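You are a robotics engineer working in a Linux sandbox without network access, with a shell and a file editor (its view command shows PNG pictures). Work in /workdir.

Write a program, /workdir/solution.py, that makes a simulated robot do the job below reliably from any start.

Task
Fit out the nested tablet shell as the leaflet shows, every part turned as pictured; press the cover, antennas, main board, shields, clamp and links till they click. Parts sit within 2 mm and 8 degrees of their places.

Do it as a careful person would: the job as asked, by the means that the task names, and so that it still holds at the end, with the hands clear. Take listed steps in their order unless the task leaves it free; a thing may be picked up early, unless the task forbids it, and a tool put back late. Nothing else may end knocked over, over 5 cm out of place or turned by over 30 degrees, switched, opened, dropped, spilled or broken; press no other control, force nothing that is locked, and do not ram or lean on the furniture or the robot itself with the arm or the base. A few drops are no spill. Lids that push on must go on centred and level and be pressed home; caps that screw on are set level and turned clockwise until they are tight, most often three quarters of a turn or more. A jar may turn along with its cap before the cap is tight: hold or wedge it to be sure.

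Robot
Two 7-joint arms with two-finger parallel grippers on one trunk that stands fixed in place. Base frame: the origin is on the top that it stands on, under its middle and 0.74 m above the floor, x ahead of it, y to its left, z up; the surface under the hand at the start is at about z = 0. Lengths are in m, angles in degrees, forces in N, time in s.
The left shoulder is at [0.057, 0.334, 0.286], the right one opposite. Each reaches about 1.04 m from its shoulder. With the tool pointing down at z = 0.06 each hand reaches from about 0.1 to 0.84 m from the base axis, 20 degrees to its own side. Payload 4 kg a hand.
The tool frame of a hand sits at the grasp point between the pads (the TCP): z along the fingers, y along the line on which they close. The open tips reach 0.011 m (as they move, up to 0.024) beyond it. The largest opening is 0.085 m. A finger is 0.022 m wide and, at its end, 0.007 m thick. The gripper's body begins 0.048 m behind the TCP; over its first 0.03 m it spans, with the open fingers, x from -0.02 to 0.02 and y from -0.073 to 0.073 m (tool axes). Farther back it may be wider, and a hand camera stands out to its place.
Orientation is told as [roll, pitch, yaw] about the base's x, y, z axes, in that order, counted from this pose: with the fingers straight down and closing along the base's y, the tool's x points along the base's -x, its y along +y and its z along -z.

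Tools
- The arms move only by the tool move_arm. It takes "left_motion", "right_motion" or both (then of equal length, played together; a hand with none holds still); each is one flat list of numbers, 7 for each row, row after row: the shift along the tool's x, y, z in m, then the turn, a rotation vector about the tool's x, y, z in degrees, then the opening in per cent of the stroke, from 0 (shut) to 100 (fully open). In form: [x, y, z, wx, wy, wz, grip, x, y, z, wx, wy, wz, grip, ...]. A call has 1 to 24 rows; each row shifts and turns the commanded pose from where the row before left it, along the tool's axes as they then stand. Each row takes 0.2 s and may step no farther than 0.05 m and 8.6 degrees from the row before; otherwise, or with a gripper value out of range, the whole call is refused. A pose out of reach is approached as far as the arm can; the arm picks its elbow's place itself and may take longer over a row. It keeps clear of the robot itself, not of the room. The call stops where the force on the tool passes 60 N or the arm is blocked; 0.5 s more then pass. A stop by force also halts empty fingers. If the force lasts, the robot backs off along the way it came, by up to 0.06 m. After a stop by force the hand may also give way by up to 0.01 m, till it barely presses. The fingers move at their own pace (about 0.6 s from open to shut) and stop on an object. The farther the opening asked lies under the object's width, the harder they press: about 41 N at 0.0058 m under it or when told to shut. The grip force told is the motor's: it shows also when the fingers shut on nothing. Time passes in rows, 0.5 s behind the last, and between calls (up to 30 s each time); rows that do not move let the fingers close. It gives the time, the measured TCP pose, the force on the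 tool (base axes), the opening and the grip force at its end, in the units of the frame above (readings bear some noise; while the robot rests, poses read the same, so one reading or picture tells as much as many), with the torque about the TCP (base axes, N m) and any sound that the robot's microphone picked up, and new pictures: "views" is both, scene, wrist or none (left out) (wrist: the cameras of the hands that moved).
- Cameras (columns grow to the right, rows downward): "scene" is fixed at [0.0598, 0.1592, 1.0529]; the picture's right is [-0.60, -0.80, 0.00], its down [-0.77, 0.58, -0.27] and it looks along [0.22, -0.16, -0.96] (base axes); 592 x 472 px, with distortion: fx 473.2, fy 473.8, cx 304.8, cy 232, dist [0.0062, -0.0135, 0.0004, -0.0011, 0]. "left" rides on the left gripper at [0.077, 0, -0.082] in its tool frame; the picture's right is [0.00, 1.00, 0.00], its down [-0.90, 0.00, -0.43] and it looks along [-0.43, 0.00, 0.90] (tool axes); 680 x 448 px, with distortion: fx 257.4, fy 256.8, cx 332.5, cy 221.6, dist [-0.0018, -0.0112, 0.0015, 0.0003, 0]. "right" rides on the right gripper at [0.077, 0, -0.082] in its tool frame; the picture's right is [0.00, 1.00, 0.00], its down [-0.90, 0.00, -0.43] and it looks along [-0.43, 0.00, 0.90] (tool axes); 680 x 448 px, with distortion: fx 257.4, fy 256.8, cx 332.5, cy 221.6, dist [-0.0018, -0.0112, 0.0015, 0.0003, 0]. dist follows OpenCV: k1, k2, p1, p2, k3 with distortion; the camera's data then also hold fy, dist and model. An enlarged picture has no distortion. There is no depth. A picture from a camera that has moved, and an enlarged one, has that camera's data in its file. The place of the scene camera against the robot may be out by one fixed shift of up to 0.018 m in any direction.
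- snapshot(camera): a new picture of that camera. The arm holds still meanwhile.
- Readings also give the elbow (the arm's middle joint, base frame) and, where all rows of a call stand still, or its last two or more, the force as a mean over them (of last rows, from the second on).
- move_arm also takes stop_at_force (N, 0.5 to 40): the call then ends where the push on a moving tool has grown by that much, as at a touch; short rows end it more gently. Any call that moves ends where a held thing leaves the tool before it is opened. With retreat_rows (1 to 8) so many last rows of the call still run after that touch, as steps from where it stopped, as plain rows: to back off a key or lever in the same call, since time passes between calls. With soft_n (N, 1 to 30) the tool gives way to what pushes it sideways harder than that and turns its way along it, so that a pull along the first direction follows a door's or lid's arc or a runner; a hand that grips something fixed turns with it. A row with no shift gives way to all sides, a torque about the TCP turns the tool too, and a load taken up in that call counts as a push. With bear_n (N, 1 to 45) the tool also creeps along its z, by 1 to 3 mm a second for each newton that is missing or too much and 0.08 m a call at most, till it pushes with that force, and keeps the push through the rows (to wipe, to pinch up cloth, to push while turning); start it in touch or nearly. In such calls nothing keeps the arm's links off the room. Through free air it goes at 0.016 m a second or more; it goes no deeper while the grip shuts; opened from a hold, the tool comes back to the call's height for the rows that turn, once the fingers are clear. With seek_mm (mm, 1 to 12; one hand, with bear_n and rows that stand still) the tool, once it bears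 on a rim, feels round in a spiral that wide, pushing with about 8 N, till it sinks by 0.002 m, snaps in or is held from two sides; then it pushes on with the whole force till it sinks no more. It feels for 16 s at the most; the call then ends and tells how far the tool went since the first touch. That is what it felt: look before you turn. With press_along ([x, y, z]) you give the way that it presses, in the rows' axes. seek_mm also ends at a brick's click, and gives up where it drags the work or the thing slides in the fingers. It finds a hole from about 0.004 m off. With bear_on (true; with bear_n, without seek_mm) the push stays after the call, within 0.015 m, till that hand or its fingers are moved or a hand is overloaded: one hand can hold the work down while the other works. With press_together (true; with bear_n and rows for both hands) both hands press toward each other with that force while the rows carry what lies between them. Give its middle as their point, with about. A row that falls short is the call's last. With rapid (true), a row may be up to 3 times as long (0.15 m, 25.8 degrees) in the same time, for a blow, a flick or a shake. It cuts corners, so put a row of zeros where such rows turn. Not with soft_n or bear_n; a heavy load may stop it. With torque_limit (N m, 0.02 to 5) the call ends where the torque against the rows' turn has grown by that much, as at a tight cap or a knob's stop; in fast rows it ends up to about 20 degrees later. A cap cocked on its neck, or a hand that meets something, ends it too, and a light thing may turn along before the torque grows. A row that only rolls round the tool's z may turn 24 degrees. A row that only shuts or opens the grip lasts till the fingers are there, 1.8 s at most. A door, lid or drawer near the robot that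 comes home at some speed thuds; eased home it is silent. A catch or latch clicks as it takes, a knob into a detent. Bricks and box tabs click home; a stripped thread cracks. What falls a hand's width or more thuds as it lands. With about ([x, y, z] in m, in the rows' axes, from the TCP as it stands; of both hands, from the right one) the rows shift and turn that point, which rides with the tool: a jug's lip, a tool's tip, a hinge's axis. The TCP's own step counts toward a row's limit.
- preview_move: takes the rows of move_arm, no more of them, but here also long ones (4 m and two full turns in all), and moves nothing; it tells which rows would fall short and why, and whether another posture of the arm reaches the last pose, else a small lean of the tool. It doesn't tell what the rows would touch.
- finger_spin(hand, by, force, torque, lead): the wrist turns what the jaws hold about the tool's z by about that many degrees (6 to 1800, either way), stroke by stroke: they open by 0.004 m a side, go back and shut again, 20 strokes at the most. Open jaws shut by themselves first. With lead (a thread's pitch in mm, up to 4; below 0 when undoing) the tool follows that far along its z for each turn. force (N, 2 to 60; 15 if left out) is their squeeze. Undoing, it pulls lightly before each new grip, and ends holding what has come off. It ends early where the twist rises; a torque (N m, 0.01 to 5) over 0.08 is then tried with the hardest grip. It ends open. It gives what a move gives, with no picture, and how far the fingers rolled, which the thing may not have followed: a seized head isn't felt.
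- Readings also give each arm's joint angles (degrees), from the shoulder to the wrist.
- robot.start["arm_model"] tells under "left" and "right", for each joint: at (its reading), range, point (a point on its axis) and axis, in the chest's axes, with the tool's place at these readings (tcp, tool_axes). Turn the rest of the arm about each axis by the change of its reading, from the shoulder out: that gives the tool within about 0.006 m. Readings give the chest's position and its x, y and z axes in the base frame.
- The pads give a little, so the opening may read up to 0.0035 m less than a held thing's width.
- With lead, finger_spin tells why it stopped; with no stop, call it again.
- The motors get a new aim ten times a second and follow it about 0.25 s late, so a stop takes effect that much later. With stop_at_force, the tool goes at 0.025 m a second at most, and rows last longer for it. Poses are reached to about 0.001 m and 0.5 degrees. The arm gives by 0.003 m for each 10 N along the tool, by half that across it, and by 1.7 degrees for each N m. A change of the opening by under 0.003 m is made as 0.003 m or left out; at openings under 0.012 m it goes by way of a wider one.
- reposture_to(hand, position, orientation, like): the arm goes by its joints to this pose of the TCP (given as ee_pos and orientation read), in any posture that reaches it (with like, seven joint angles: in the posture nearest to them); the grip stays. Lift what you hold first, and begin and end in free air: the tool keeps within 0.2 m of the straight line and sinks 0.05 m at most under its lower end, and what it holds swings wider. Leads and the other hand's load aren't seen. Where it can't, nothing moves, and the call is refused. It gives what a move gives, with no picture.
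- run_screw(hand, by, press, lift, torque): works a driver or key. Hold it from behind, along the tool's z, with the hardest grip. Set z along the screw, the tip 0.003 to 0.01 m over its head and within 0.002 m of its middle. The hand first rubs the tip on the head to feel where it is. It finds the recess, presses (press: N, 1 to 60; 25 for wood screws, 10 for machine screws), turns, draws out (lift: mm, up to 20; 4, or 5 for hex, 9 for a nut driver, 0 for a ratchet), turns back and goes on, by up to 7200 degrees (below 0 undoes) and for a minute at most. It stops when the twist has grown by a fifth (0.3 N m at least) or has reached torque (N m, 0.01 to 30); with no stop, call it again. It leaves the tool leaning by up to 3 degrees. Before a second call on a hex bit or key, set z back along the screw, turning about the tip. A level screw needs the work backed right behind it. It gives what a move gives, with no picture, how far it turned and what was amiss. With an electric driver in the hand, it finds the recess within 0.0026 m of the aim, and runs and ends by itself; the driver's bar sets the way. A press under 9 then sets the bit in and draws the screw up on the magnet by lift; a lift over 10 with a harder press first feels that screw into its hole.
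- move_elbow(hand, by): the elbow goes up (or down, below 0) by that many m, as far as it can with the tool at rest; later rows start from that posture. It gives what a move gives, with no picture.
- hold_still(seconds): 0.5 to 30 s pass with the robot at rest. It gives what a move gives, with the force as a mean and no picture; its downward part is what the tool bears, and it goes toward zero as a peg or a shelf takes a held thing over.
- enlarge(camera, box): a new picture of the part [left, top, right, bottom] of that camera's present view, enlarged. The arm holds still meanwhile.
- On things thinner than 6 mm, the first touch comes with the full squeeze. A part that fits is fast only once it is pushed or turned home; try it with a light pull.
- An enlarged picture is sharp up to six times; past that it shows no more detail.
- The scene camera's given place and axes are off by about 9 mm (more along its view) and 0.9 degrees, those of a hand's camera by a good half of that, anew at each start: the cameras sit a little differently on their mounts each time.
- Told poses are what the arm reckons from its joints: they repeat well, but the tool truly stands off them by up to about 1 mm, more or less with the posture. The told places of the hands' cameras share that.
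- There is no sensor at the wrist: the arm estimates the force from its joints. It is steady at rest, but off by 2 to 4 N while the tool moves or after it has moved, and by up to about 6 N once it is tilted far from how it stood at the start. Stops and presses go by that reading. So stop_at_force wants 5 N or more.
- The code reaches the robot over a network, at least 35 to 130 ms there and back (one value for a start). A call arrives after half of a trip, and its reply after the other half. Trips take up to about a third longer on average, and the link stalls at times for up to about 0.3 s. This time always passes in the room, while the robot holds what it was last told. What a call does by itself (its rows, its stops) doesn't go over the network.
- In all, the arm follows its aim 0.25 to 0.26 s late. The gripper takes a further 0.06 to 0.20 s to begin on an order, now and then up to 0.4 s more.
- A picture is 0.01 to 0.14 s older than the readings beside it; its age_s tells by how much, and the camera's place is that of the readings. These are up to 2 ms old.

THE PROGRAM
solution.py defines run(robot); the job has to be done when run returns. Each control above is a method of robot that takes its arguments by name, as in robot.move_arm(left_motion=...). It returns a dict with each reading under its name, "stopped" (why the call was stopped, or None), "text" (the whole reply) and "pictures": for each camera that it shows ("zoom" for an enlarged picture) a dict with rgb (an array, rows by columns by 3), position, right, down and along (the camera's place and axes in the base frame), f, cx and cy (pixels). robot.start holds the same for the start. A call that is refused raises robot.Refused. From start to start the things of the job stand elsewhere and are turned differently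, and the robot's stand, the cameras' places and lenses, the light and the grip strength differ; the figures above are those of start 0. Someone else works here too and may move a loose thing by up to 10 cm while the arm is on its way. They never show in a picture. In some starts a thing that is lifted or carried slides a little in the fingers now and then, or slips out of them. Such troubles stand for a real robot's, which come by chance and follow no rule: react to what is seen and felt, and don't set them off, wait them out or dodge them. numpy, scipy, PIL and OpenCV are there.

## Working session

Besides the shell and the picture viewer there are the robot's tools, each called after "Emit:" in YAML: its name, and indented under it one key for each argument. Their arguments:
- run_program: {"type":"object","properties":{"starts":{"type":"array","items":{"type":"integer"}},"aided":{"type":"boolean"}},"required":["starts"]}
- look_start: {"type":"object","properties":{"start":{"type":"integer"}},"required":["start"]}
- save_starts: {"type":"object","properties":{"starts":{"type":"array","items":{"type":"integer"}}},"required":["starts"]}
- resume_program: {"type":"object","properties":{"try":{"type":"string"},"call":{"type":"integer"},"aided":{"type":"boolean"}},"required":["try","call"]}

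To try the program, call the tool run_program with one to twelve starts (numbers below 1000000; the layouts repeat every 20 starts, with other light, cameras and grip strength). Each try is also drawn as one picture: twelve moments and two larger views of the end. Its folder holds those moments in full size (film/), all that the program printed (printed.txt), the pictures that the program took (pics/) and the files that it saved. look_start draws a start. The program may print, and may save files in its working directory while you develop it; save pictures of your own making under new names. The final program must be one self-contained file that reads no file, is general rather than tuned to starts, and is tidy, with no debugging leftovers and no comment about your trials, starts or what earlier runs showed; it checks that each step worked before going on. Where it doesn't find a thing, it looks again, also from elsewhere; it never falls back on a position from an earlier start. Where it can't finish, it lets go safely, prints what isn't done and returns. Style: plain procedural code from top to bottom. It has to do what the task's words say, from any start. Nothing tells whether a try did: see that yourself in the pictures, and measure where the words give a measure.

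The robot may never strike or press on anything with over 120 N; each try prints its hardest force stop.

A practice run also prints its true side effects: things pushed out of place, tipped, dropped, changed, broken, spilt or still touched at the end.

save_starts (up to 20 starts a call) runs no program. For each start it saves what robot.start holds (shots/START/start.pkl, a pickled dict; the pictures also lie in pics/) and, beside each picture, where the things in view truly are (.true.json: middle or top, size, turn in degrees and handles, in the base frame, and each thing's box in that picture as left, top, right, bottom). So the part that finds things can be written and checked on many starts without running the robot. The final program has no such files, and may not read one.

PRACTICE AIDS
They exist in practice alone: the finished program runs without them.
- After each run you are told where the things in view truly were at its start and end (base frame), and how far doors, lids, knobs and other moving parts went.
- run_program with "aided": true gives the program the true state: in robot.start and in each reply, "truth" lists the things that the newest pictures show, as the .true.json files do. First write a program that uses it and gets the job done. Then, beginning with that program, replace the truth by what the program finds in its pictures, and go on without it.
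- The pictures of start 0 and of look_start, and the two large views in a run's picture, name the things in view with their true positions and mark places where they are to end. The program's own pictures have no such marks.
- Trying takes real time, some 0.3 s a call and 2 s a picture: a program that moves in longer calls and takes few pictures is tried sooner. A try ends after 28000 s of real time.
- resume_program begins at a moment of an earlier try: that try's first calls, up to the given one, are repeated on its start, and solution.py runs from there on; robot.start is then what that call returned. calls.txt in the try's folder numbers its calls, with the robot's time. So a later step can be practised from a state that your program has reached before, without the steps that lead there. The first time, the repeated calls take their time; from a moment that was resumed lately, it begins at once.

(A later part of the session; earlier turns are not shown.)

```bash
cd /workdir && cat src/c_parts.py
```

```text
# ---------------------------------------------------------------- what the parts look like

# A mark is a block or disc of one colour, in the axes that its part has when fitted, with z = 0 at the part's foot.
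Mark = namedtuple("Mark", "x y half_x half_y bottom top colour round")
# The first mark of a kind is its body. 'period' is the least turn after which it looks the same, 'skirt' is how far
# its foot hangs down round the stand that it lies on, and 'handle' is where to grip it if the body is too thin.
Kind = namedtuple("Kind", "name size period marks skirt handle", defaults=[0.0, None])

MAT, TABLE, SHELL_GREY = (150, 160, 172), (60, 90, 80), (62, 62, 70)
BLACK, STEEL, WHITE, CREAM = (48, 47, 46), (180, 175, 172), (215, 210, 208), (215, 205, 180)
BEIGE, GOLD, ORANGE, RED = (170, 157, 132), (175, 150, 85), (195, 105, 50), (180, 52, 50)


def block(x, y, length, width, bottom, top, colour):
    return Mark(x, y, length / 2, width / 2, bottom, top, colour, False)


def patch(x, y, length, width, height, colour):
    return block(x, y, length, width, height, height, colour)


def disc(x, y, diameter, bottom, top, colour):
    return Mark(x, y, diameter / 2, diameter / 2, bottom, top, colour, True)


def shield(name, width, colour):
    holes = [disc(x, y * (width / 2 - 4), 1.2, 3, 3, BLACK) for x in (-10, 10) for y in (-1, 1)]
    return Kind(name, (28, width, 3), 180, (block(0, 0, 28, width, 0, 3, colour), *holes), skirt=2.0)


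CHARGING_BOARD = Kind("charging board", (25, 44, 3), 360, (
    block(0, 0, 25, 44, 0, 1.4, (40, 38, 36)), block(5.5, 17.9, 12.6, 6.4, 1.4, 2.6, BEIGE),
    block(-7.2, 14.4, 8.4, 13, 1.4, 2.6, STEEL), block(-2.3, 0.2, 7, 14.4, 1.4, 2.6, STEEL),
    block(-8.5, -14.5, 6.2, 13, 1.4, 2.6, BEIGE), block(6.8, -18, 9.8, 6.4, 1.4, 2.6, STEEL),
    block(9.1, 0, 7.6, 8.6, 1.4, 3, STEEL), block(-9.1, 0, 3.6, 12.5, 1.4, 2.4, CREAM),
    disc(8.3, 11.5, 5.5, 1.4, 1.4, BEIGE), disc(8.3, -11.5, 5.5, 1.4, 1.4, BEIGE), disc(-1.1, -18.1, 4.6, 1.4, 2, STEEL)))
COVER = Kind("port cover", (12, 30, 5), 180, (
    block(0, 0, 12, 30, 0, 5, (215, 205, 192)), disc(0, 12, 2.6, 5, 5, STEEL), disc(0, -12, 2.6, 5, 5, STEEL)))
SPEAKER = Kind("speaker", (20, 30, 6), 180, (
    block(0, 0, 19.7, 29.7, 0.8, 5.2, BLACK), block(0, 0, 15, 23, 5.5, 6, STEEL), patch(0, 0, 10.6, 18.4, 6, (58, 60, 68)),
    patch(0, 0, 6, 14, 6, STEEL)))
MOTOR = Kind("motor", (12, 12, 5), 0, (disc(0, 0, 12, 0, 5, STEEL), disc(0, 0, 8.8, 5, 5, RED)))
JACK = Kind("headphone jack", (14, 12, 6), 360, (
    block(0, 0, 14, 12, 0, 6, (70, 155, 80)), patch(0, 2.45, 5.2, 7.1, 6, BLACK),
    *[patch(x, -4.3, 2.6, 2.8, 6, GOLD) for x in (-4.6, 0, 4.6)]))
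KEYS = Kind("volume keys", (24, 12, 6), 360, (
    block(0, -1.7, 24, 8.6, 0, 6, ORANGE), *[block(x, 4.3, 10.8, 3.4, 1, 5, STEEL) for x in (-5.9, 5.9)]))
FRONT_CAMERA = Kind("front camera", (12, 12, 6), 90, (
    block(0, 0, 12, 12, 0, 4.5, BLACK), disc(0, 0, 7.8, 6, 6, STEEL), disc(0, 0, 3.9, 6, 6, (35, 65, 150))))
REAR_CAMERA = Kind("rear camera", (14, 14, 6), 90, (
    block(0, 0, 14, 14, 0, 5.5, (200, 155, 50)), patch(0, 0, 8, 8, 6, (225, 200, 125))))
ANTENNA = Kind("antenna", (26, 14, 5), 180, (
    block(0, 0, 26, 14, 0, 5, (62, 100, 175)), *[patch(x, 0, 1.3, 9.3, 5, GOLD) for x in (-9, -4.5, 0, 4.5, 9)],
    *[patch(x, y, 4.5, 1.3, 5, GOLD) for x, y in ((-6.75, 4), (-2.25, -4), (2.25, 4), (6.75, -4))]))
MAIN_BOARD = Kind("main board", (50, 88, 4), 360, (
    block(0, 0, 50, 88, 0, 1.6, (35, 100, 55)), block(-17, 0, 16, 14, 1.6, 4, STEEL),
    block(21.5, 0, 7, 14, 1.6, 4, CREAM), block(20, 33, 5.2, 8.2, 1.6, 2.5, CREAM),
    block(20, -33, 5.2, 8.2, 1.6, 2.5, CREAM), patch(-3, 24, 26, 24, 3.5, STEEL), patch(-3, 24, 23.3, 21.3, 3.5, BLACK),
    patch(-3, -22, 26, 16, 3.5, STEEL), patch(-3, -22, 23.3, 13.3, 3.5, BLACK)),
    handle=block(0, 0, 50, 14, 0, 2.2, STEEL))
LARGE_SHIELD = shield("large shield", 26, (205, 202, 198))
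SMALL_SHIELD = shield("small shield", 18, (200, 112, 55))
CLAMP = Kind("ribbon clamp", (10, 24, 6), 180, (
    block(0, 0, 10, 24, 0, 6, (210, 180, 45)), disc(0, 9, 2.6, 6, 6, STEEL), disc(0, -9, 2.6, 6, 6, STEEL)))
CELL = Kind("battery cell", (90, 44, 4), 360, (
    block(0, 0, 89.6, 43.6, 0, 4, (170, 168, 168)), block(-40.1, 0, 9.4, 43.6, 0, 4, (205, 140, 35)),
    patch(4.55, 0, 74.2, 38.3, 4, WHITE), patch(4.55, -4.7, 74.2, 1.45, 4, (55, 90, 160))))
LINK = Kind("battery link", (39, 12, 4), 360, (
    block(0, 0, 39, 12, 2, 4, RED), block(-15, 0, 9, 12, 0, 4, BLACK), patch(15.3, 0, 5.6, 9.1, 4, STEEL)),
    skirt=1.0)


def postures(kind):
    """A part as it looks upright and, if it is small enough to tumble, upside down and on its side.
    Lying so, it is a plain block, with its long side along y."""
    (short, long), height, body = sorted(kind.size[:2]), kind.size[2], kind.marks[0]
    thickness = body.top - body.bottom
    found = [kind]
    if len(kind.marks) == 1 or short > 20:
        return found
    if height >= 4:
        underside = block(0, 0, short, long, 0, height, BLACK if kind is REAR_CAMERA else body.colour)._replace(round=body.round)
        found.append(Kind(kind.name, (short, long, height), min(kind.period, 180), (underside,)))
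    if thickness >= 4:
        found.append(Kind(kind.name, (thickness, long, short), 180, (block(0, 0, thickness, long, 0, short, body.colour),)))
    return found


def turn_from(kind, frame, goal):
    """The least turn after which a part at one frame looks as it would at the other."""
    return wrap(yaw_of(relative(frame, goal)), kind.period) if kind.period else 0.0


def aligned(kind, frame, model):
    """Of the frames at which a part looks the same as at this one, the one that is turned most like the model."""
    return nudged(frame, [0, 0, 0, 0, 0, yaw_of(relative(frame, model)) + turn_from(kind, model, frame)])


def topmost_marks(kind, points):
    """The number of the mark that shows at each point from above, or -1 beside the part."""
    numbers = np.full(points.shape[:-1], -1)
    for number, mark in enumerate(kind.marks):
        x, y = np.abs(points[..., 0] - mark.x) / mark.half_x, np.abs(points[..., 1] - mark.y) / mark.half_y
        numbers[(np.hypot(x, y) if mark.round else np.maximum(x, y)) < 1] = number
    return numbers


def paint(kind, points, ground):
    return np.array([mark.colour for mark in kind.marks] + [ground], np.float32)[topmost_marks(kind, points)]


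def rim_of(mark, spacing):
    """Points along a mark's outline and the outward directions there."""
    if mark.round:
        angles = np.linspace(0, 2 * np.pi, max(8, int(6.3 * mark.half_x / spacing)), endpoint=False)
        normals = np.column_stack([np.cos(angles), np.sin(angles)])
        return [mark.x, mark.y] + normals * mark.half_x, normals
    points, normals, half = [], [], np.array([mark.half_x, mark.half_y])
    for normal in np.array([(1.0, 0), (-1, 0), (0, 1), (0, -1)]):
        span = half @ np.abs(normal[::-1]) - 0.5
        count = round(2 * span / spacing)
        for along in (np.arange(count) + 0.5) / max(count, 1) * 2 * span - span:
            points.append([mark.x, mark.y] + normal * half + normal[::-1] * along)
            normals.append(normal)
    return np.array(points), np.array(normals)


@lru_cache(maxsize=None)
def edges_of(kind):
    """Where the colour changes: points at the edges' tops, outward directions, and how far the sides go down."""
    found = []
    for number, mark in enumerate(kind.marks):
        points, normals = rim_of(mark, max(0.7, max(kind.size) / 40))
        inner, outer = (points + normals * step for step in (-0.2, 0.2))
        shows = (topmost_marks(kind, inner) == number) & (topmost_marks(kind, outer) < number)
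        shows &= np.any(paint(kind, inner, MAT) != paint(kind, outer, MAT), axis=-1)
        beside = np.array([other.top for other in kind.marks] + [0])[topmost_marks(kind, outer)]
        depths = mark.top - np.clip(beside, mark.bottom, mark.top)
        found += [(*point, mark.top, *normal, 0, depth)
                  for point, normal, depth in zip(points[shows], normals[shows], depths[shows])]
    found = np.array(found)
    return found[:, :3], found[:, 3:6], found[:, 6]


# ---------------------------------------------------------------- finding parts in pictures

def tones(colours):
    """Brightness and two hues, such that more or less light only shifts the first."""
    red, green, blue = np.moveaxis(np.log(colours + 20), -1, 0)
    return np.stack([(red + green + blue) / 6, red - blue, green - (red + blue) / 2], -1).astype(np.float32)


def spot_parts(view, kind, middle, half, ground, count):
    """The likeliest rough frames of a part, with their scores, in a square round the middle at that level."""
    pitch = np.clip(max(kind.size) / 30, 0.8, 2.0)
    grid = middle + UP * kind.size[2] + plan_grid(half + max(kind.size), half + max(kind.size), pitch / 2)
    colours, inside = sample(view, grid[:-1, :-1])
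    colours[~inside] = np.median(colours[inside], axis=0) if inside.any() else 0
    picture = tones(cv2.resize(colours, None, fx=0.5, fy=0.5, interpolation=cv2.INTER_AREA))
    radius = np.hypot(*kind.size[:2]) / 2 + 4
    yaws = np.arange(0, kind.period or 1, 6.0 if max(kind.size) > 35 else 10.0)
    fits = []
    for yaw in yaws:
        points = plan_grid(radius, radius, pitch) @ turn("z", yaw)
        pattern = tones(cv2.GaussianBlur(paint(kind, points, ground), (0, 0), 0.7))
        mask = np.all(np.abs(points[..., :2]) < np.array(kind.size[:2]) / 2 + 3.5, -1).astype(np.float32)
        pattern = (pattern - pattern[mask > 0].mean(0)) * mask[..., None]
        spread = cv2.filter2D((picture ** 2).sum(-1), -1, mask) - (cv2.filter2D(picture, -1, mask) ** 2).sum(-1) / mask.sum()
        match = sum(cv2.filter2D(picture[..., n], -1, pattern[..., n]) for n in range(3))
        fits.append(2 * match / (np.maximum(spread, 0) + (pattern ** 2).sum()))
    best, which, places = np.max(fits, axis=0), np.argmax(fits, axis=0), grid[:-1:2, :-1:2] + [pitch / 4, pitch / 4, 0]
    best[np.abs(places - middle)[..., :2].max(-1) > half] = -1
    found = []
    for _ in range(count):
        at = np.unravel_index(best.argmax(), best.shape)
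        found.append((best[at], level_frame(*places[at][:2], middle[2], yaws[which[at]])))
        best[np.linalg.norm(places - places[at], axis=-1) < min(kind.size[:2])] = -1
    return found


def edge_profiles(view, kind, frame, offsets):
    """How sharply, beyond the grain, the colour changes across each edge of the part, and how each edge shifts as it moves."""
    points, normals, depths = edges_of(kind)
    eye = inward(frame, view.camera.origin)
    side_shows = np.sum((eye - points) * normals, -1) > 0
    points = points - np.outer(depths * side_shows, UP)
    colours, inside = sample(view, outward(frame, points[:, None] + offsets[:, None] * normals[:, None]))
    step = offsets[1] - offsets[0]
    blur = max(0.12, 0.8 * np.linalg.norm(eye) / view.focal[0])
    slope = gaussian_filter1d(np.log(colours + 20), blur / step, axis=1, order=1) * 2.5 * blur / step
    rays = points - eye
    facing = normals - np.outer(np.sum(rays * normals, -1) / rays[:, 2], UP)
    strength, seen = np.linalg.norm(slope, axis=-1) * inside, inside[:, len(offsets) // 2]
    grain = min(2 * np.percentile(strength, 25), 0.07)
    return np.maximum(strength - grain, 0)[seen], np.hstack([facing, np.radians(np.cross(points, facing))])[seen]


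def slide_onto_edges(view, kind, frame, shift, angle):
    """Tries all shifts and turns of the part in its own plane, up to these sizes, and gives the best."""
    step, radius = 0.1, np.hypot(*kind.size[:2]) / 2
    count = int((1.5 * shift + np.radians(angle) * radius) / step) + 6
    strength, rates = edge_profiles(view, kind, frame, np.arange(-count, count + 1) * step)
    if not len(strength):
        return frame
    strength = maximum_filter1d(strength / (strength + 0.15), 3, axis=1)
    shifts = np.arange(-shift, shift + 0.01, 0.25)
    turns = np.linspace(-angle, angle, 2 * int(np.radians(angle) * radius / 0.3) + 3) if kind.period else [0.0]
    tries = np.stack(np.meshgrid(shifts, shifts, turns), -1).reshape(-1, 3)
    scores = sum(row[np.rint(tries @ rate[[0, 1, 5]] / step).astype(int) + count] for row, rate in zip(strength, rates))
    x, y, yaw = tries[np.argmax(scores)]
    return nudged(frame, [x, y, 0, 0, 0, yaw])


def settle_on_edges(views, kind, frame, freedom):
    """Fits the frame to the nearest edges, as far as 'freedom' lets it shift and turn; also gives the share that fit."""
    offsets = np.linspace(-1.5, 1.5, 61)
    freedom = np.array(freedom, float) * [1, 1, 1, 1, 1, kind.period > 0] + 1e-3
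    total = np.zeros(6)
    for width in (0.45, 0.35, 0.25, 0.25):
        strength, rates = map(np.concatenate, zip(*[edge_profiles(view, kind, frame, offsets) for view in views]))
        peaks = (strength >= maximum_filter1d(strength, 3, axis=1)) & (strength > 0.04)
        worth = peaks * strength / (strength + 0.15) * np.exp(-0.5 * (offsets / width) ** 2)
        misses, weights = offsets[worth.argmax(1)], worth.max(1, initial=0) / 0.3 ** 2
        change = np.linalg.solve(rates.T * weights @ rates + np.diag(freedom ** -2),
                                 rates.T @ (weights * misses) - total * freedom ** -2)
        frame, total = nudged(frame, change), total + change
    fitting = np.sum((weights > 0) & (np.abs(misses) < 0.26))
    return frame, fitting / max(len(misses), 0.6 * len(views) * len(edges_of(kind)[0]))


def fit_part(view, kind, guess, shift, angle):
    """The part's frame near a guess in the same plane, and the share of its edges that the picture bears out."""
    frame = slide_onto_edges(view, kind, guess, shift, angle)
    frame = slide_onto_edges(view, kind, frame, 1.0, 2.0)
    return settle_on_edges([view], kind, frame, (2, 2, 0, 0, 0, 3))


def either_way(kind, frame):
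    """The frame and, if the part looks different that way round, the same frame half a turn on."""
    return [frame, nudged(frame, [0, 0, 0, 0, 0, 180])][:2 if kind.period == 360 else 1]


def edge_support(view, kind, frame, facing=None):
    """How strongly the picture shows edges just where the part would have them: all, or those that face one way."""
    offsets = np.linspace(-1.0, 1.0, 21)
    strength, rates = edge_profiles(view, kind, frame, offsets)
    if facing is not None:
        strength = strength[rates[:, :2] @ facing > 0.7]
    worth = strength / (strength + 0.1) * np.exp(-0.5 * (offsets / 0.35) ** 2)
    return worth.max(1).sum() / max(len(worth), 1)


def vagueness(views, kind, frame):
    """By how much pictures fail to show what tells a part from its likes: the marks on it or, if it is plain, all its sides."""
    if len(kind.marks) == 1:
        sides = [[edge_support(view, kind, frame, facing) for facing in ((1, 0), (-1, 0), (0, 1), (0, -1))] for view in views]
        return max(0.6 - np.min(sides, axis=1).mean(), 0)
    contrast = np.ptp(tones(np.array([mark.colour for mark in kind.marks])), axis=0).max()
    marks = max(edge_support(view, kind._replace(marks=kind.marks[1:]), frame) for view in views)
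    return max(min(0.35 + contrast, 0.62) - marks, 0)


def colour_miss(view, kind, frame):
    """How far the part's colours lie from those in the picture, whatever the light; marks too fine to show don't count."""
    points = plan_grid(kind.size[0] / 2, kind.size[1] / 2, max(kind.size) / 60).reshape(1, -1, 3)
    numbers = topmost_marks(kind, points)
    points[..., 2] = np.array([mark.top for mark in kind.marks])[numbers]
    colours, inside = sample(view, outward(frame, points))
    pixel = np.linalg.norm(frame.origin - view.camera.origin) / view.focal[0]
    shown = {}
    for number, mark in enumerate(kind.marks):
        if np.sum(inside & (numbers == number)) > 20 and min(mark.half_x, mark.half_y) > 2 * pixel:
            shown.setdefault(mark.colour, []).extend(colours[inside & (numbers == number)])
    if not shown:
        return np.inf
    lit = np.minimum(np.geomspace(0.3, 2.2, 21)[:, None, None] * list(shown), 255)
    misses = tones(np.array([np.median(seen, axis=0) for seen in shown.values()])) - tones(lit)
    return np.linalg.norm(misses, axis=-1).mean(-1).min()
```

```bash
cd /workdir && cat src/d_plan.py
```

```text
# ---------------------------------------------------------------- the leaflet's steps

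# A part's place in the shell's frame, the height of the brackets round it, the hand's yaw
# against it (0 closes the fingers across the shell) and, if it clicks, where along it to press.
Seat = namedtuple("Seat", "kind x y level brackets closing press yaw", defaults=[None, 0])

SEATS = [
    Seat(CHARGING_BOARD, 102.5, 0, 0, 2.5, 0),
    Seat(COVER, 108.5, 0, 2.0, 0, 0, press=-2),
    Seat(SPEAKER, 90, 53, 0, 2.5, 90),
    Seat(SPEAKER, 90, -53, 0, 2.5, 90),
    Seat(MOTOR, 48, -62, 0, 2.5, 90),
    Seat(JACK, 48, 63, 0, 2.5, 90),
    Seat(KEYS, -16, 63, 0, 2.5, 90),
    Seat(FRONT_CAMERA, -96, -59, 0, 2.5, 90),
    Seat(REAR_CAMERA, -96, 59, 0, 2.5, 90),
    Seat(ANTENNA, -62, 59, 0, 2.5, 90, press=0),
    Seat(ANTENNA, -62, -59, 0, 2.5, 90, press=0),
    Seat(MAIN_BOARD, -73, 0, 1.5, 4.0, 90, press=0),
    Seat(LARGE_SHIELD, -76, 24, 2.7, 0, 0, press=0),
    Seat(SMALL_SHIELD, -76, -22, 2.7, 0, 0, press=0),
    Seat(CLAMP, -37, 0, 0.3, 2.5, 0, press=0),
    Seat(CELL, 19, 31, 0, 2.5, 0),
    Seat(CELL, 19, -31, 0, 2.5, 0),
    Seat(LINK, -38, 33, 3.0, 0, 0, press=-5),
    Seat(LINK, -38, -33, 3.0, 0, 0, press=-5),
]


def frame_of(seat):
    return level_frame(seat.x, seat.y, seat.level, seat.yaw)


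# ---------------------------------------------------------------- planning, in the shell's frame

# How a part is held: the hand's yaw against it and its lean, the fingertips' middle in the part's
# frame, the part's width there, and how far above its goal the fingers have to let it go.
Grip = namedtuple("Grip", "yaw lean tips width drop")
# One carry of a part by one hand.
Carry = namedtuple("Carry", "cost hand start goal grip")

TABLE_LEVEL, MAT_LEVEL, STAND_LEVEL = -FLOOR, 5 - FLOOR, 13 - FLOOR
PLATE_LEVEL, STOP_LEVEL, RIM_LEVEL = -2.0, 5.0, 8.0
BENCH_HALF, MAT_HALF, NEST_HALF, INNER_HALF = np.array([(600, 300), (121, 117), (133, 88), (115.4, 70.4)])
RELIEF_PITCH = 0.5
FINGER_WIDTH, FINGER_THICKNESS, PLAY = 22.0, 7.0, 6.0
SHUT_TIPS = plan_grid(FINGER_WIDTH / 2 + 1, FINGER_THICKNESS + 1, 1.0)
SAFE_BITE, DEEP_BITE = 3.4, 4.0
LEANS = (0, -10, 10, -15, 15, -20, 20, -25, 25, -30, -35)
TURNING_LEAN = 66.0
RESTING_COST = 4.0
BAYS = [seat for seat in SEATS if seat.kind is CELL]


def shell_relief(fitted):
    """A map of how high the nest with its stops, the shell and the parts already in it stand over the shell's floor."""
    points = plan_grid(*NEST_HALF, RELIEF_PITCH)
    spread = np.abs(points[..., :2])
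    outside, at_stops = (spread - INNER_HALF).max(-1), (spread.min(-1) < 13) | np.all(spread > [91, 46], -1)
    relief = np.select([outside <= 0, outside < 3.5, at_stops & (outside < 12)], [0.0, RIM_LEVEL, STOP_LEVEL], PLATE_LEVEL)
    for boss in BOSSES:
        relief[np.linalg.norm(points[..., :2] - boss[:2], axis=-1) < 3] = boss[2]
    for seat in SEATS:
        local = points - [seat.x, seat.y, 0]
        beyond = np.abs(local[..., :2]) - np.array(seat.kind.size[:2]) / 2
        arm = 5.2 if min(seat.kind.size[:2]) >= 20 else 3.0
        brackets = (beyond.min(-1) > -arm) & (np.abs(beyond.max(-1) - 1.1) < 0.8)
        relief = np.maximum(relief, seat.brackets * brackets)
        if seat in fitted:
            near = beyond.max(-1) < 0.1
            tops = np.array([mark.top for mark in seat.kind.marks] + [0])[topmost_marks(seat.kind, local[near] * 0.99)]
            relief[near] = np.maximum(relief[near], seat.level + tops)
    return relief


def relief_cells(points):
    return np.rint((np.clip(points[..., :2], -BENCH_HALF, BENCH_HALF) + BENCH_HALF) / RELIEF_PITCH).astype(np.int32)


def bench_relief(job, current):
    """The shell's map with the bench round it: the mats, the stands, and on them the parts whose turn has not come."""
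    relief = np.pad(shell_relief(job.fitted), np.outer((BENCH_HALF - NEST_HALF)[::-1] / RELIEF_PITCH, [1, 1]).astype(int),
                    constant_values=TABLE_LEVEL)
    for mat in job.mats:
        cv2.fillConvexPoly(relief, relief_cells(outward(mat, corners(*MAT_HALF + 1))), MAT_LEVEL)
    for seat, stand in job.stands.items():
        length, width, height = seat.kind.size
        if seat in job.fitted or seat is current:
            length, width, height = length - 5, width - 5, 0
        cv2.fillConvexPoly(relief, relief_cells(outward(stand, corners(length / 2, width / 2))), STAND_LEVEL + height)
    return relief


def depth_in_ground(relief, frame, points):
    """How deep points of a frame lie in what is below them."""
    places = outward(frame, points)
    cells = relief_cells(places)
    return relief[cells[..., 1], cells[..., 0]] - places[..., 2]


def best_grip(kind, start, goal, yaw, lean, relief):
    """Slides the fingers along the part to where they get the deepest hold that fits at both ends; with its cost."""
    body, axes = kind.handle or kind.marks[0], turn("z", yaw)
    length, width = abs([2 * body.half_x, 2 * body.half_y, 0] @ axes[:, 0]), abs(kind.size @ axes[:, 1])
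    middle = axes[:, 0] * ([body.x, body.y, 0] @ axes[:, 0])
    needed = min(SAFE_BITE, body.top + 1.2)
    side = np.linspace(-0.5, 0.5, 41) * (2 if body.round else length - 1)
    shifts = np.arange(-round(length / 2 + 8), round(length / 2 + 8) + 0.1, 0.5)
    half = FINGER_WIDTH / 2 + 0.8
    rim = [(x, 0) for x in np.linspace(-half, half, 25)] + [(x, z) for x in (-half, half) for z in range(1, 12)]
    across = width / 2 + np.linspace(0.8, FINGER_THICKNESS + PLAY / 2 + 0.5, 11)
    fingers = np.array([(x, y, z) for x, z in rim for y in (*across, *-across)]) @ turn("y", lean).T
    points = middle + (fingers + np.outer(shifts, [1, 0, 0])[:, None]) @ axes.T
    at_start, at_goal = (depth_in_ground(relief, end, points).max(1) + 0.3 for end in (start, goal))
    along, sine, cosine = side - shifts[:, None], np.sin(np.radians(lean)), np.cos(np.radians(lean))
    outside = (np.abs(along) * cosine - FINGER_WIDTH / 2 + 1) / max(abs(sine), 0.01)
    underside = np.maximum(-along * sine / cosine, np.where(along * sine < 0, 100.0 * (outside > 0), outside))
    lowest = np.percentile(underside, min(100 * 5 / np.ptp(side), 50), axis=1)
    height = np.maximum(np.clip(at_goal, body.top - lowest - DEEP_BITE, body.top - lowest - needed), at_start)
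    bite, drop = body.top - lowest - height, np.maximum(at_goal - height, 0)
    depths = np.clip(body.top - underside - height[:, None], 1e-6, 3)
    off_centre = np.abs(depths @ side / depths.sum(1))
    costs = (0.4 * (DEEP_BITE - bite) + 3 * np.maximum(needed - bite, 0) + 0.5 * drop + off_centre / 12
             + np.abs(shifts) / 100 + 100 * (bite < 0.5) + 100 * (drop > 4.8))
    best = costs.argmin()
    tips = middle + axes[:, 0] * shifts[best] + UP * height[best]
    return costs[best], Grip(yaw, lean, tips, width, drop[best])


def gripping(hand, frame, grip):
    """The pose of the hand that holds a part at this frame of the base."""
    tips = compose(frame, tool_frame(Pose(grip.tips, grip.yaw, grip.lean)))
    return pose_of(tips._replace(origin=outward(tips, [0, 0, -tip_reach(hand, grip.width)])))


def strain(hand, frame, grip):
    """How awkward it is for a hand to hold a part at this frame; without end if it cannot."""
    pose = gripping(hand, compose(hand.shell, frame), grip)
    if not (within_reach(hand, pose) and abs(pose.roll) < 30 and min(LEANS) - 1 < pose.lean < max(LEANS) + 10):
        return np.inf
    return max(np.linalg.norm(wrist_from_shoulder(hand, pose)) - 620, 0) / 60 + abs(pose.roll) / 10


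def carries(hands, kind, frame, goal, closings, relief):
    """The ways in which one hand can carry a part to a goal, cheapest first."""
    found = []
    starts = [compose(frame, level_frame(0, 0, 0, spin)) for spin in range(0, 360, kind.period or 30)]
    for hand in hands:
        for yaw in [closing + flip for closing in closings for flip in (0, 180)]:
            kept = 0
            for lean in LEANS:
                rough = Grip(yaw, lean, np.zeros(3), 20.0, 0.0)
                if kept >= 3 or strain(hand, goal, rough) == np.inf:
                    continue
                ends = [unwound(hand, gripping(hand, compose(hand.shell, end), rough)).yaw for end in (*starts, goal)]
                swings = np.abs(np.array(ends[:-1]) - ends[-1]) / (30 if kind is CHARGING_BOARD else 200)
                swings += np.abs(np.array(ends[:-1]) - hand.pose.yaw) / 1000 + 0.4 * hand.parked
                efforts = swings + [strain(hand, start, rough) for start in starts]
                kept += efforts.min() < np.inf
                for number in np.argsort(efforts)[:1 if lean else 4]:
                    if efforts[number] < np.inf:
                        cost, grip = best_grip(kind, starts[number], goal, yaw, lean, relief)
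                        cost += strain(hand, starts[number], grip) + strain(hand, goal, grip) + swings[number]
                        found.append(Carry(cost + abs(lean) / 8 + 2 * bool(lean and kind.skirt), hand, starts[number], goal, grip))
    return sorted((carry for carry in found if carry.cost < 50), key=lambda carry: carry.cost)


def resting_places(job, seat, frame, relief):
    """Where a part can be put down, to take it anew: its own stand, and where a battery bay bears all its quarters."""
    kind = seat.kind
    if seat in job.stands and np.linalg.norm(job.stands[seat].origin - frame.origin) > 5:
        yield job.stands[seat]
    outline = plan_grid(kind.size[0] / 2 - 0.5, kind.size[1] / 2 - 0.5, 0.5)
    for bay in BAYS if kind is not CHARGING_BOARD else ():
        for yaw in range(0, kind.period or 1, 45):
            ground = depth_in_ground(relief, level_frame(bay.x, bay.y, 0, yaw), outline)
            borne = outline[(ground > ground.max() - 0.1) & np.all(np.abs(outline[..., :2]) > 2, -1)]
            if len(np.unique(borne[:, :2] > 0, axis=0)) == 4:
                yield level_frame(bay.x, bay.y, ground.max(), yaw)


def bad_omen(carry, failed):
    """The added cost of a carry for being like one in which the fingers did not get hold of the part."""
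    between = abs(wrap(yaw_of(carry.start) + carry.grip.yaw - yaw_of(failed.start) - failed.grip.yaw))
    same = between < 20 and carry.hand is failed.hand and carry.grip.lean == failed.grip.lean
    return 2.5 * (abs(wrap(between, 180)) < 20) + 2.0 * same


def plan(job, seat, frame):
    """First carries that bring a part toward its seat: straight there, or by way of a resting place."""
    kind, hands, relief = seat.kind, job.hands, job.relief
    options = carries(hands, kind, frame, frame_of(seat), [seat.closing], relief)
    if len(options) < 2 or options[0].cost > RESTING_COST or job.failed:
        closings = [0, 90] if max(kind.size) < 40 else [seat.closing]
        for place in resting_places(job, seat, frame, relief):
            onward = carries(hands, kind, place, frame_of(seat), [seat.closing], relief)
            if onward:
                options += [carry._replace(cost=carry.cost + onward[0].cost + RESTING_COST)
                            for carry in carries(hands, kind, frame, place, closings, relief)]
    return sorted(options, key=lambda carry: carry.cost + sum(bad_omen(carry, failed) for failed in job.failed))


def on_table(kind, frame):
    return lowest_level(frame, kind.size) < TABLE_LEVEL + 2


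def spot_on_top(kind, frame, relief):
    """A level frame on a part, near its middle, at which shut fingertips touch it and nothing beside it."""
    options = []
    for offset, yaw in product(plan_grid(6, 6, 2.0).reshape(-1, 3), yaw_of(frame) + np.array([0, 90, 45, 135])):
        spot = level_frame(*outward(frame, offset + UP * kind.size[2]), yaw)
        options.append((np.linalg.norm(offset) + 10 * max(depth_in_ground(relief, spot, SHUT_TIPS).max() + 1, 0), spot))
    return min(options, key=lambda option: option[0])[1]


def spot_behind(kind, frame, goal, relief):
    """The level frame on the ground from which shut fingertips push a part to a goal, if they have room there."""
    x, y, _ = goal.origin - frame.origin
    way = level_frame(*frame.origin, np.degrees(np.arctan2(y, x)))
    top = inward(way, outward(frame, plan_grid(kind.size[0] / 2, kind.size[1] / 2, 1.0) + UP * kind.marks[0].top))
    back, _, height = min(top[np.abs(top[..., 1]) < FINGER_THICKNESS + 1], key=lambda point: point[0])
    spot = nudged(way, [back - FINGER_WIDTH / 2 - 2.5, 0, 0, 0, 0, 0])
    ground = depth_in_ground(relief, spot, SHUT_TIPS).max()
    return nudged(spot, [0, 0, ground, 0, 0, 0]) if ground < height - 0.5 else None


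def roomier_place(job, seat, frame):
    """Where a part can be slid to, over level ground, so that the fingers get room round it; not a way that it has resisted."""
    kind, relief = seat.kind, job.relief
    start = at_level(levelled(frame), lowest_level(frame, kind.size))
    foot, surround = (plan_grid(kind.size[0] / 2 + margin, kind.size[1] / 2 + margin, 1.0) for margin in (0, 12))
    options = []
    for direction in range(0, 360, 15):
        in_way = np.sum(depth_in_ground(relief, start, foot) > 1.2)
        for distance in np.arange(2, 25 + max(kind.size), max(2, max(kind.size) / 15)):
            place = nudged(start, [*turn("z", direction)[:, 0] * distance, 0, 0, 0])
            before, in_way = in_way, np.sum(depth_in_ground(relief, place, foot) > 1.2)
            cost = np.minimum(np.abs(depth_in_ground(relief, place, surround)), 4).mean() + distance / 300
            cost += min(best_grip(kind, place, frame_of(seat), seat.closing, 0, relief)[0] / 8, 2)
            cost += 2 * sum(np.linalg.norm(place.origin - goal.origin) < 0.7 * distance for goal in job.slides)
            cost += 4 * (on_table(kind, frame) and not spot_behind(kind, frame, place, relief))
            options.append((cost + 9 * (in_way > before) + 3 * (distance < 7), place))
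            if in_way > before:
                break
    return min(options, key=lambda option: option[0])[1]


def turning_grip(shape):
    """The steeply leaning grip that stands a part on its side. Only the fingers' low corners hold the part,
    so far toward one edge that the other edge will come down to the ground with the fingers' other corners."""
    half, tip_edge = shape.size[0] / 2, turn("y", TURNING_LEAN)[:, 0] * FINGER_WIDTH
    corner = np.array([0.8 if shape.marks[0].round else min(half - 1.8, tip_edge[0] - half + 0.5), 0, 0.3])
    return Grip(0, TURNING_LEAN, corner - tip_edge / 2, shape.size[1], 0.0)


def stood_up(frame, grip):
    """Where a part from this frame is once the hand has leaned over by a quarter turn, with its fingers on the ground."""
    axes = frame.axes @ turn("y", -90)
    tips = frame.origin + UP * np.cos(np.radians(TURNING_LEAN)) * FINGER_WIDTH / 2
    return Frame(tips - axes @ grip.tips, axes)


def turnings(hands, shape, place):
    """The hands that can stand up a part which lies at this frame of the shell; each with its frame and the poses on the way."""
    grip = turning_grip(shape)
    for hand, spin in product(hands, (0, 180)):
        start = compose(hand.shell, nudged(place, [0, 0, 0, 0, 0, spin]))
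        flat, upright = (gripping(hand, frame, grip) for frame in (start, stood_up(start, grip)))
        poses = [raised(flat, 45), flat, raised(flat, 20), raised(upright, 20), upright]
        if all(within_reach(hand, pose) for pose in poses):
            yield hand, start, poses


def turning_seat(job, shape):
    """Where a tumbled part is turned over: in the near battery bay, askew toward an arm that can lean there."""
    bay = BAYS[1]
    seats = [Seat(shape, bay.x, bay.y, CELL.size[2] * (bay in job.fitted), 0, 90, yaw=yaw) for yaw in (-38, 38)]
    return max(seats, key=lambda seat: any(turnings(job.hands, shape, frame_of(seat))))
```

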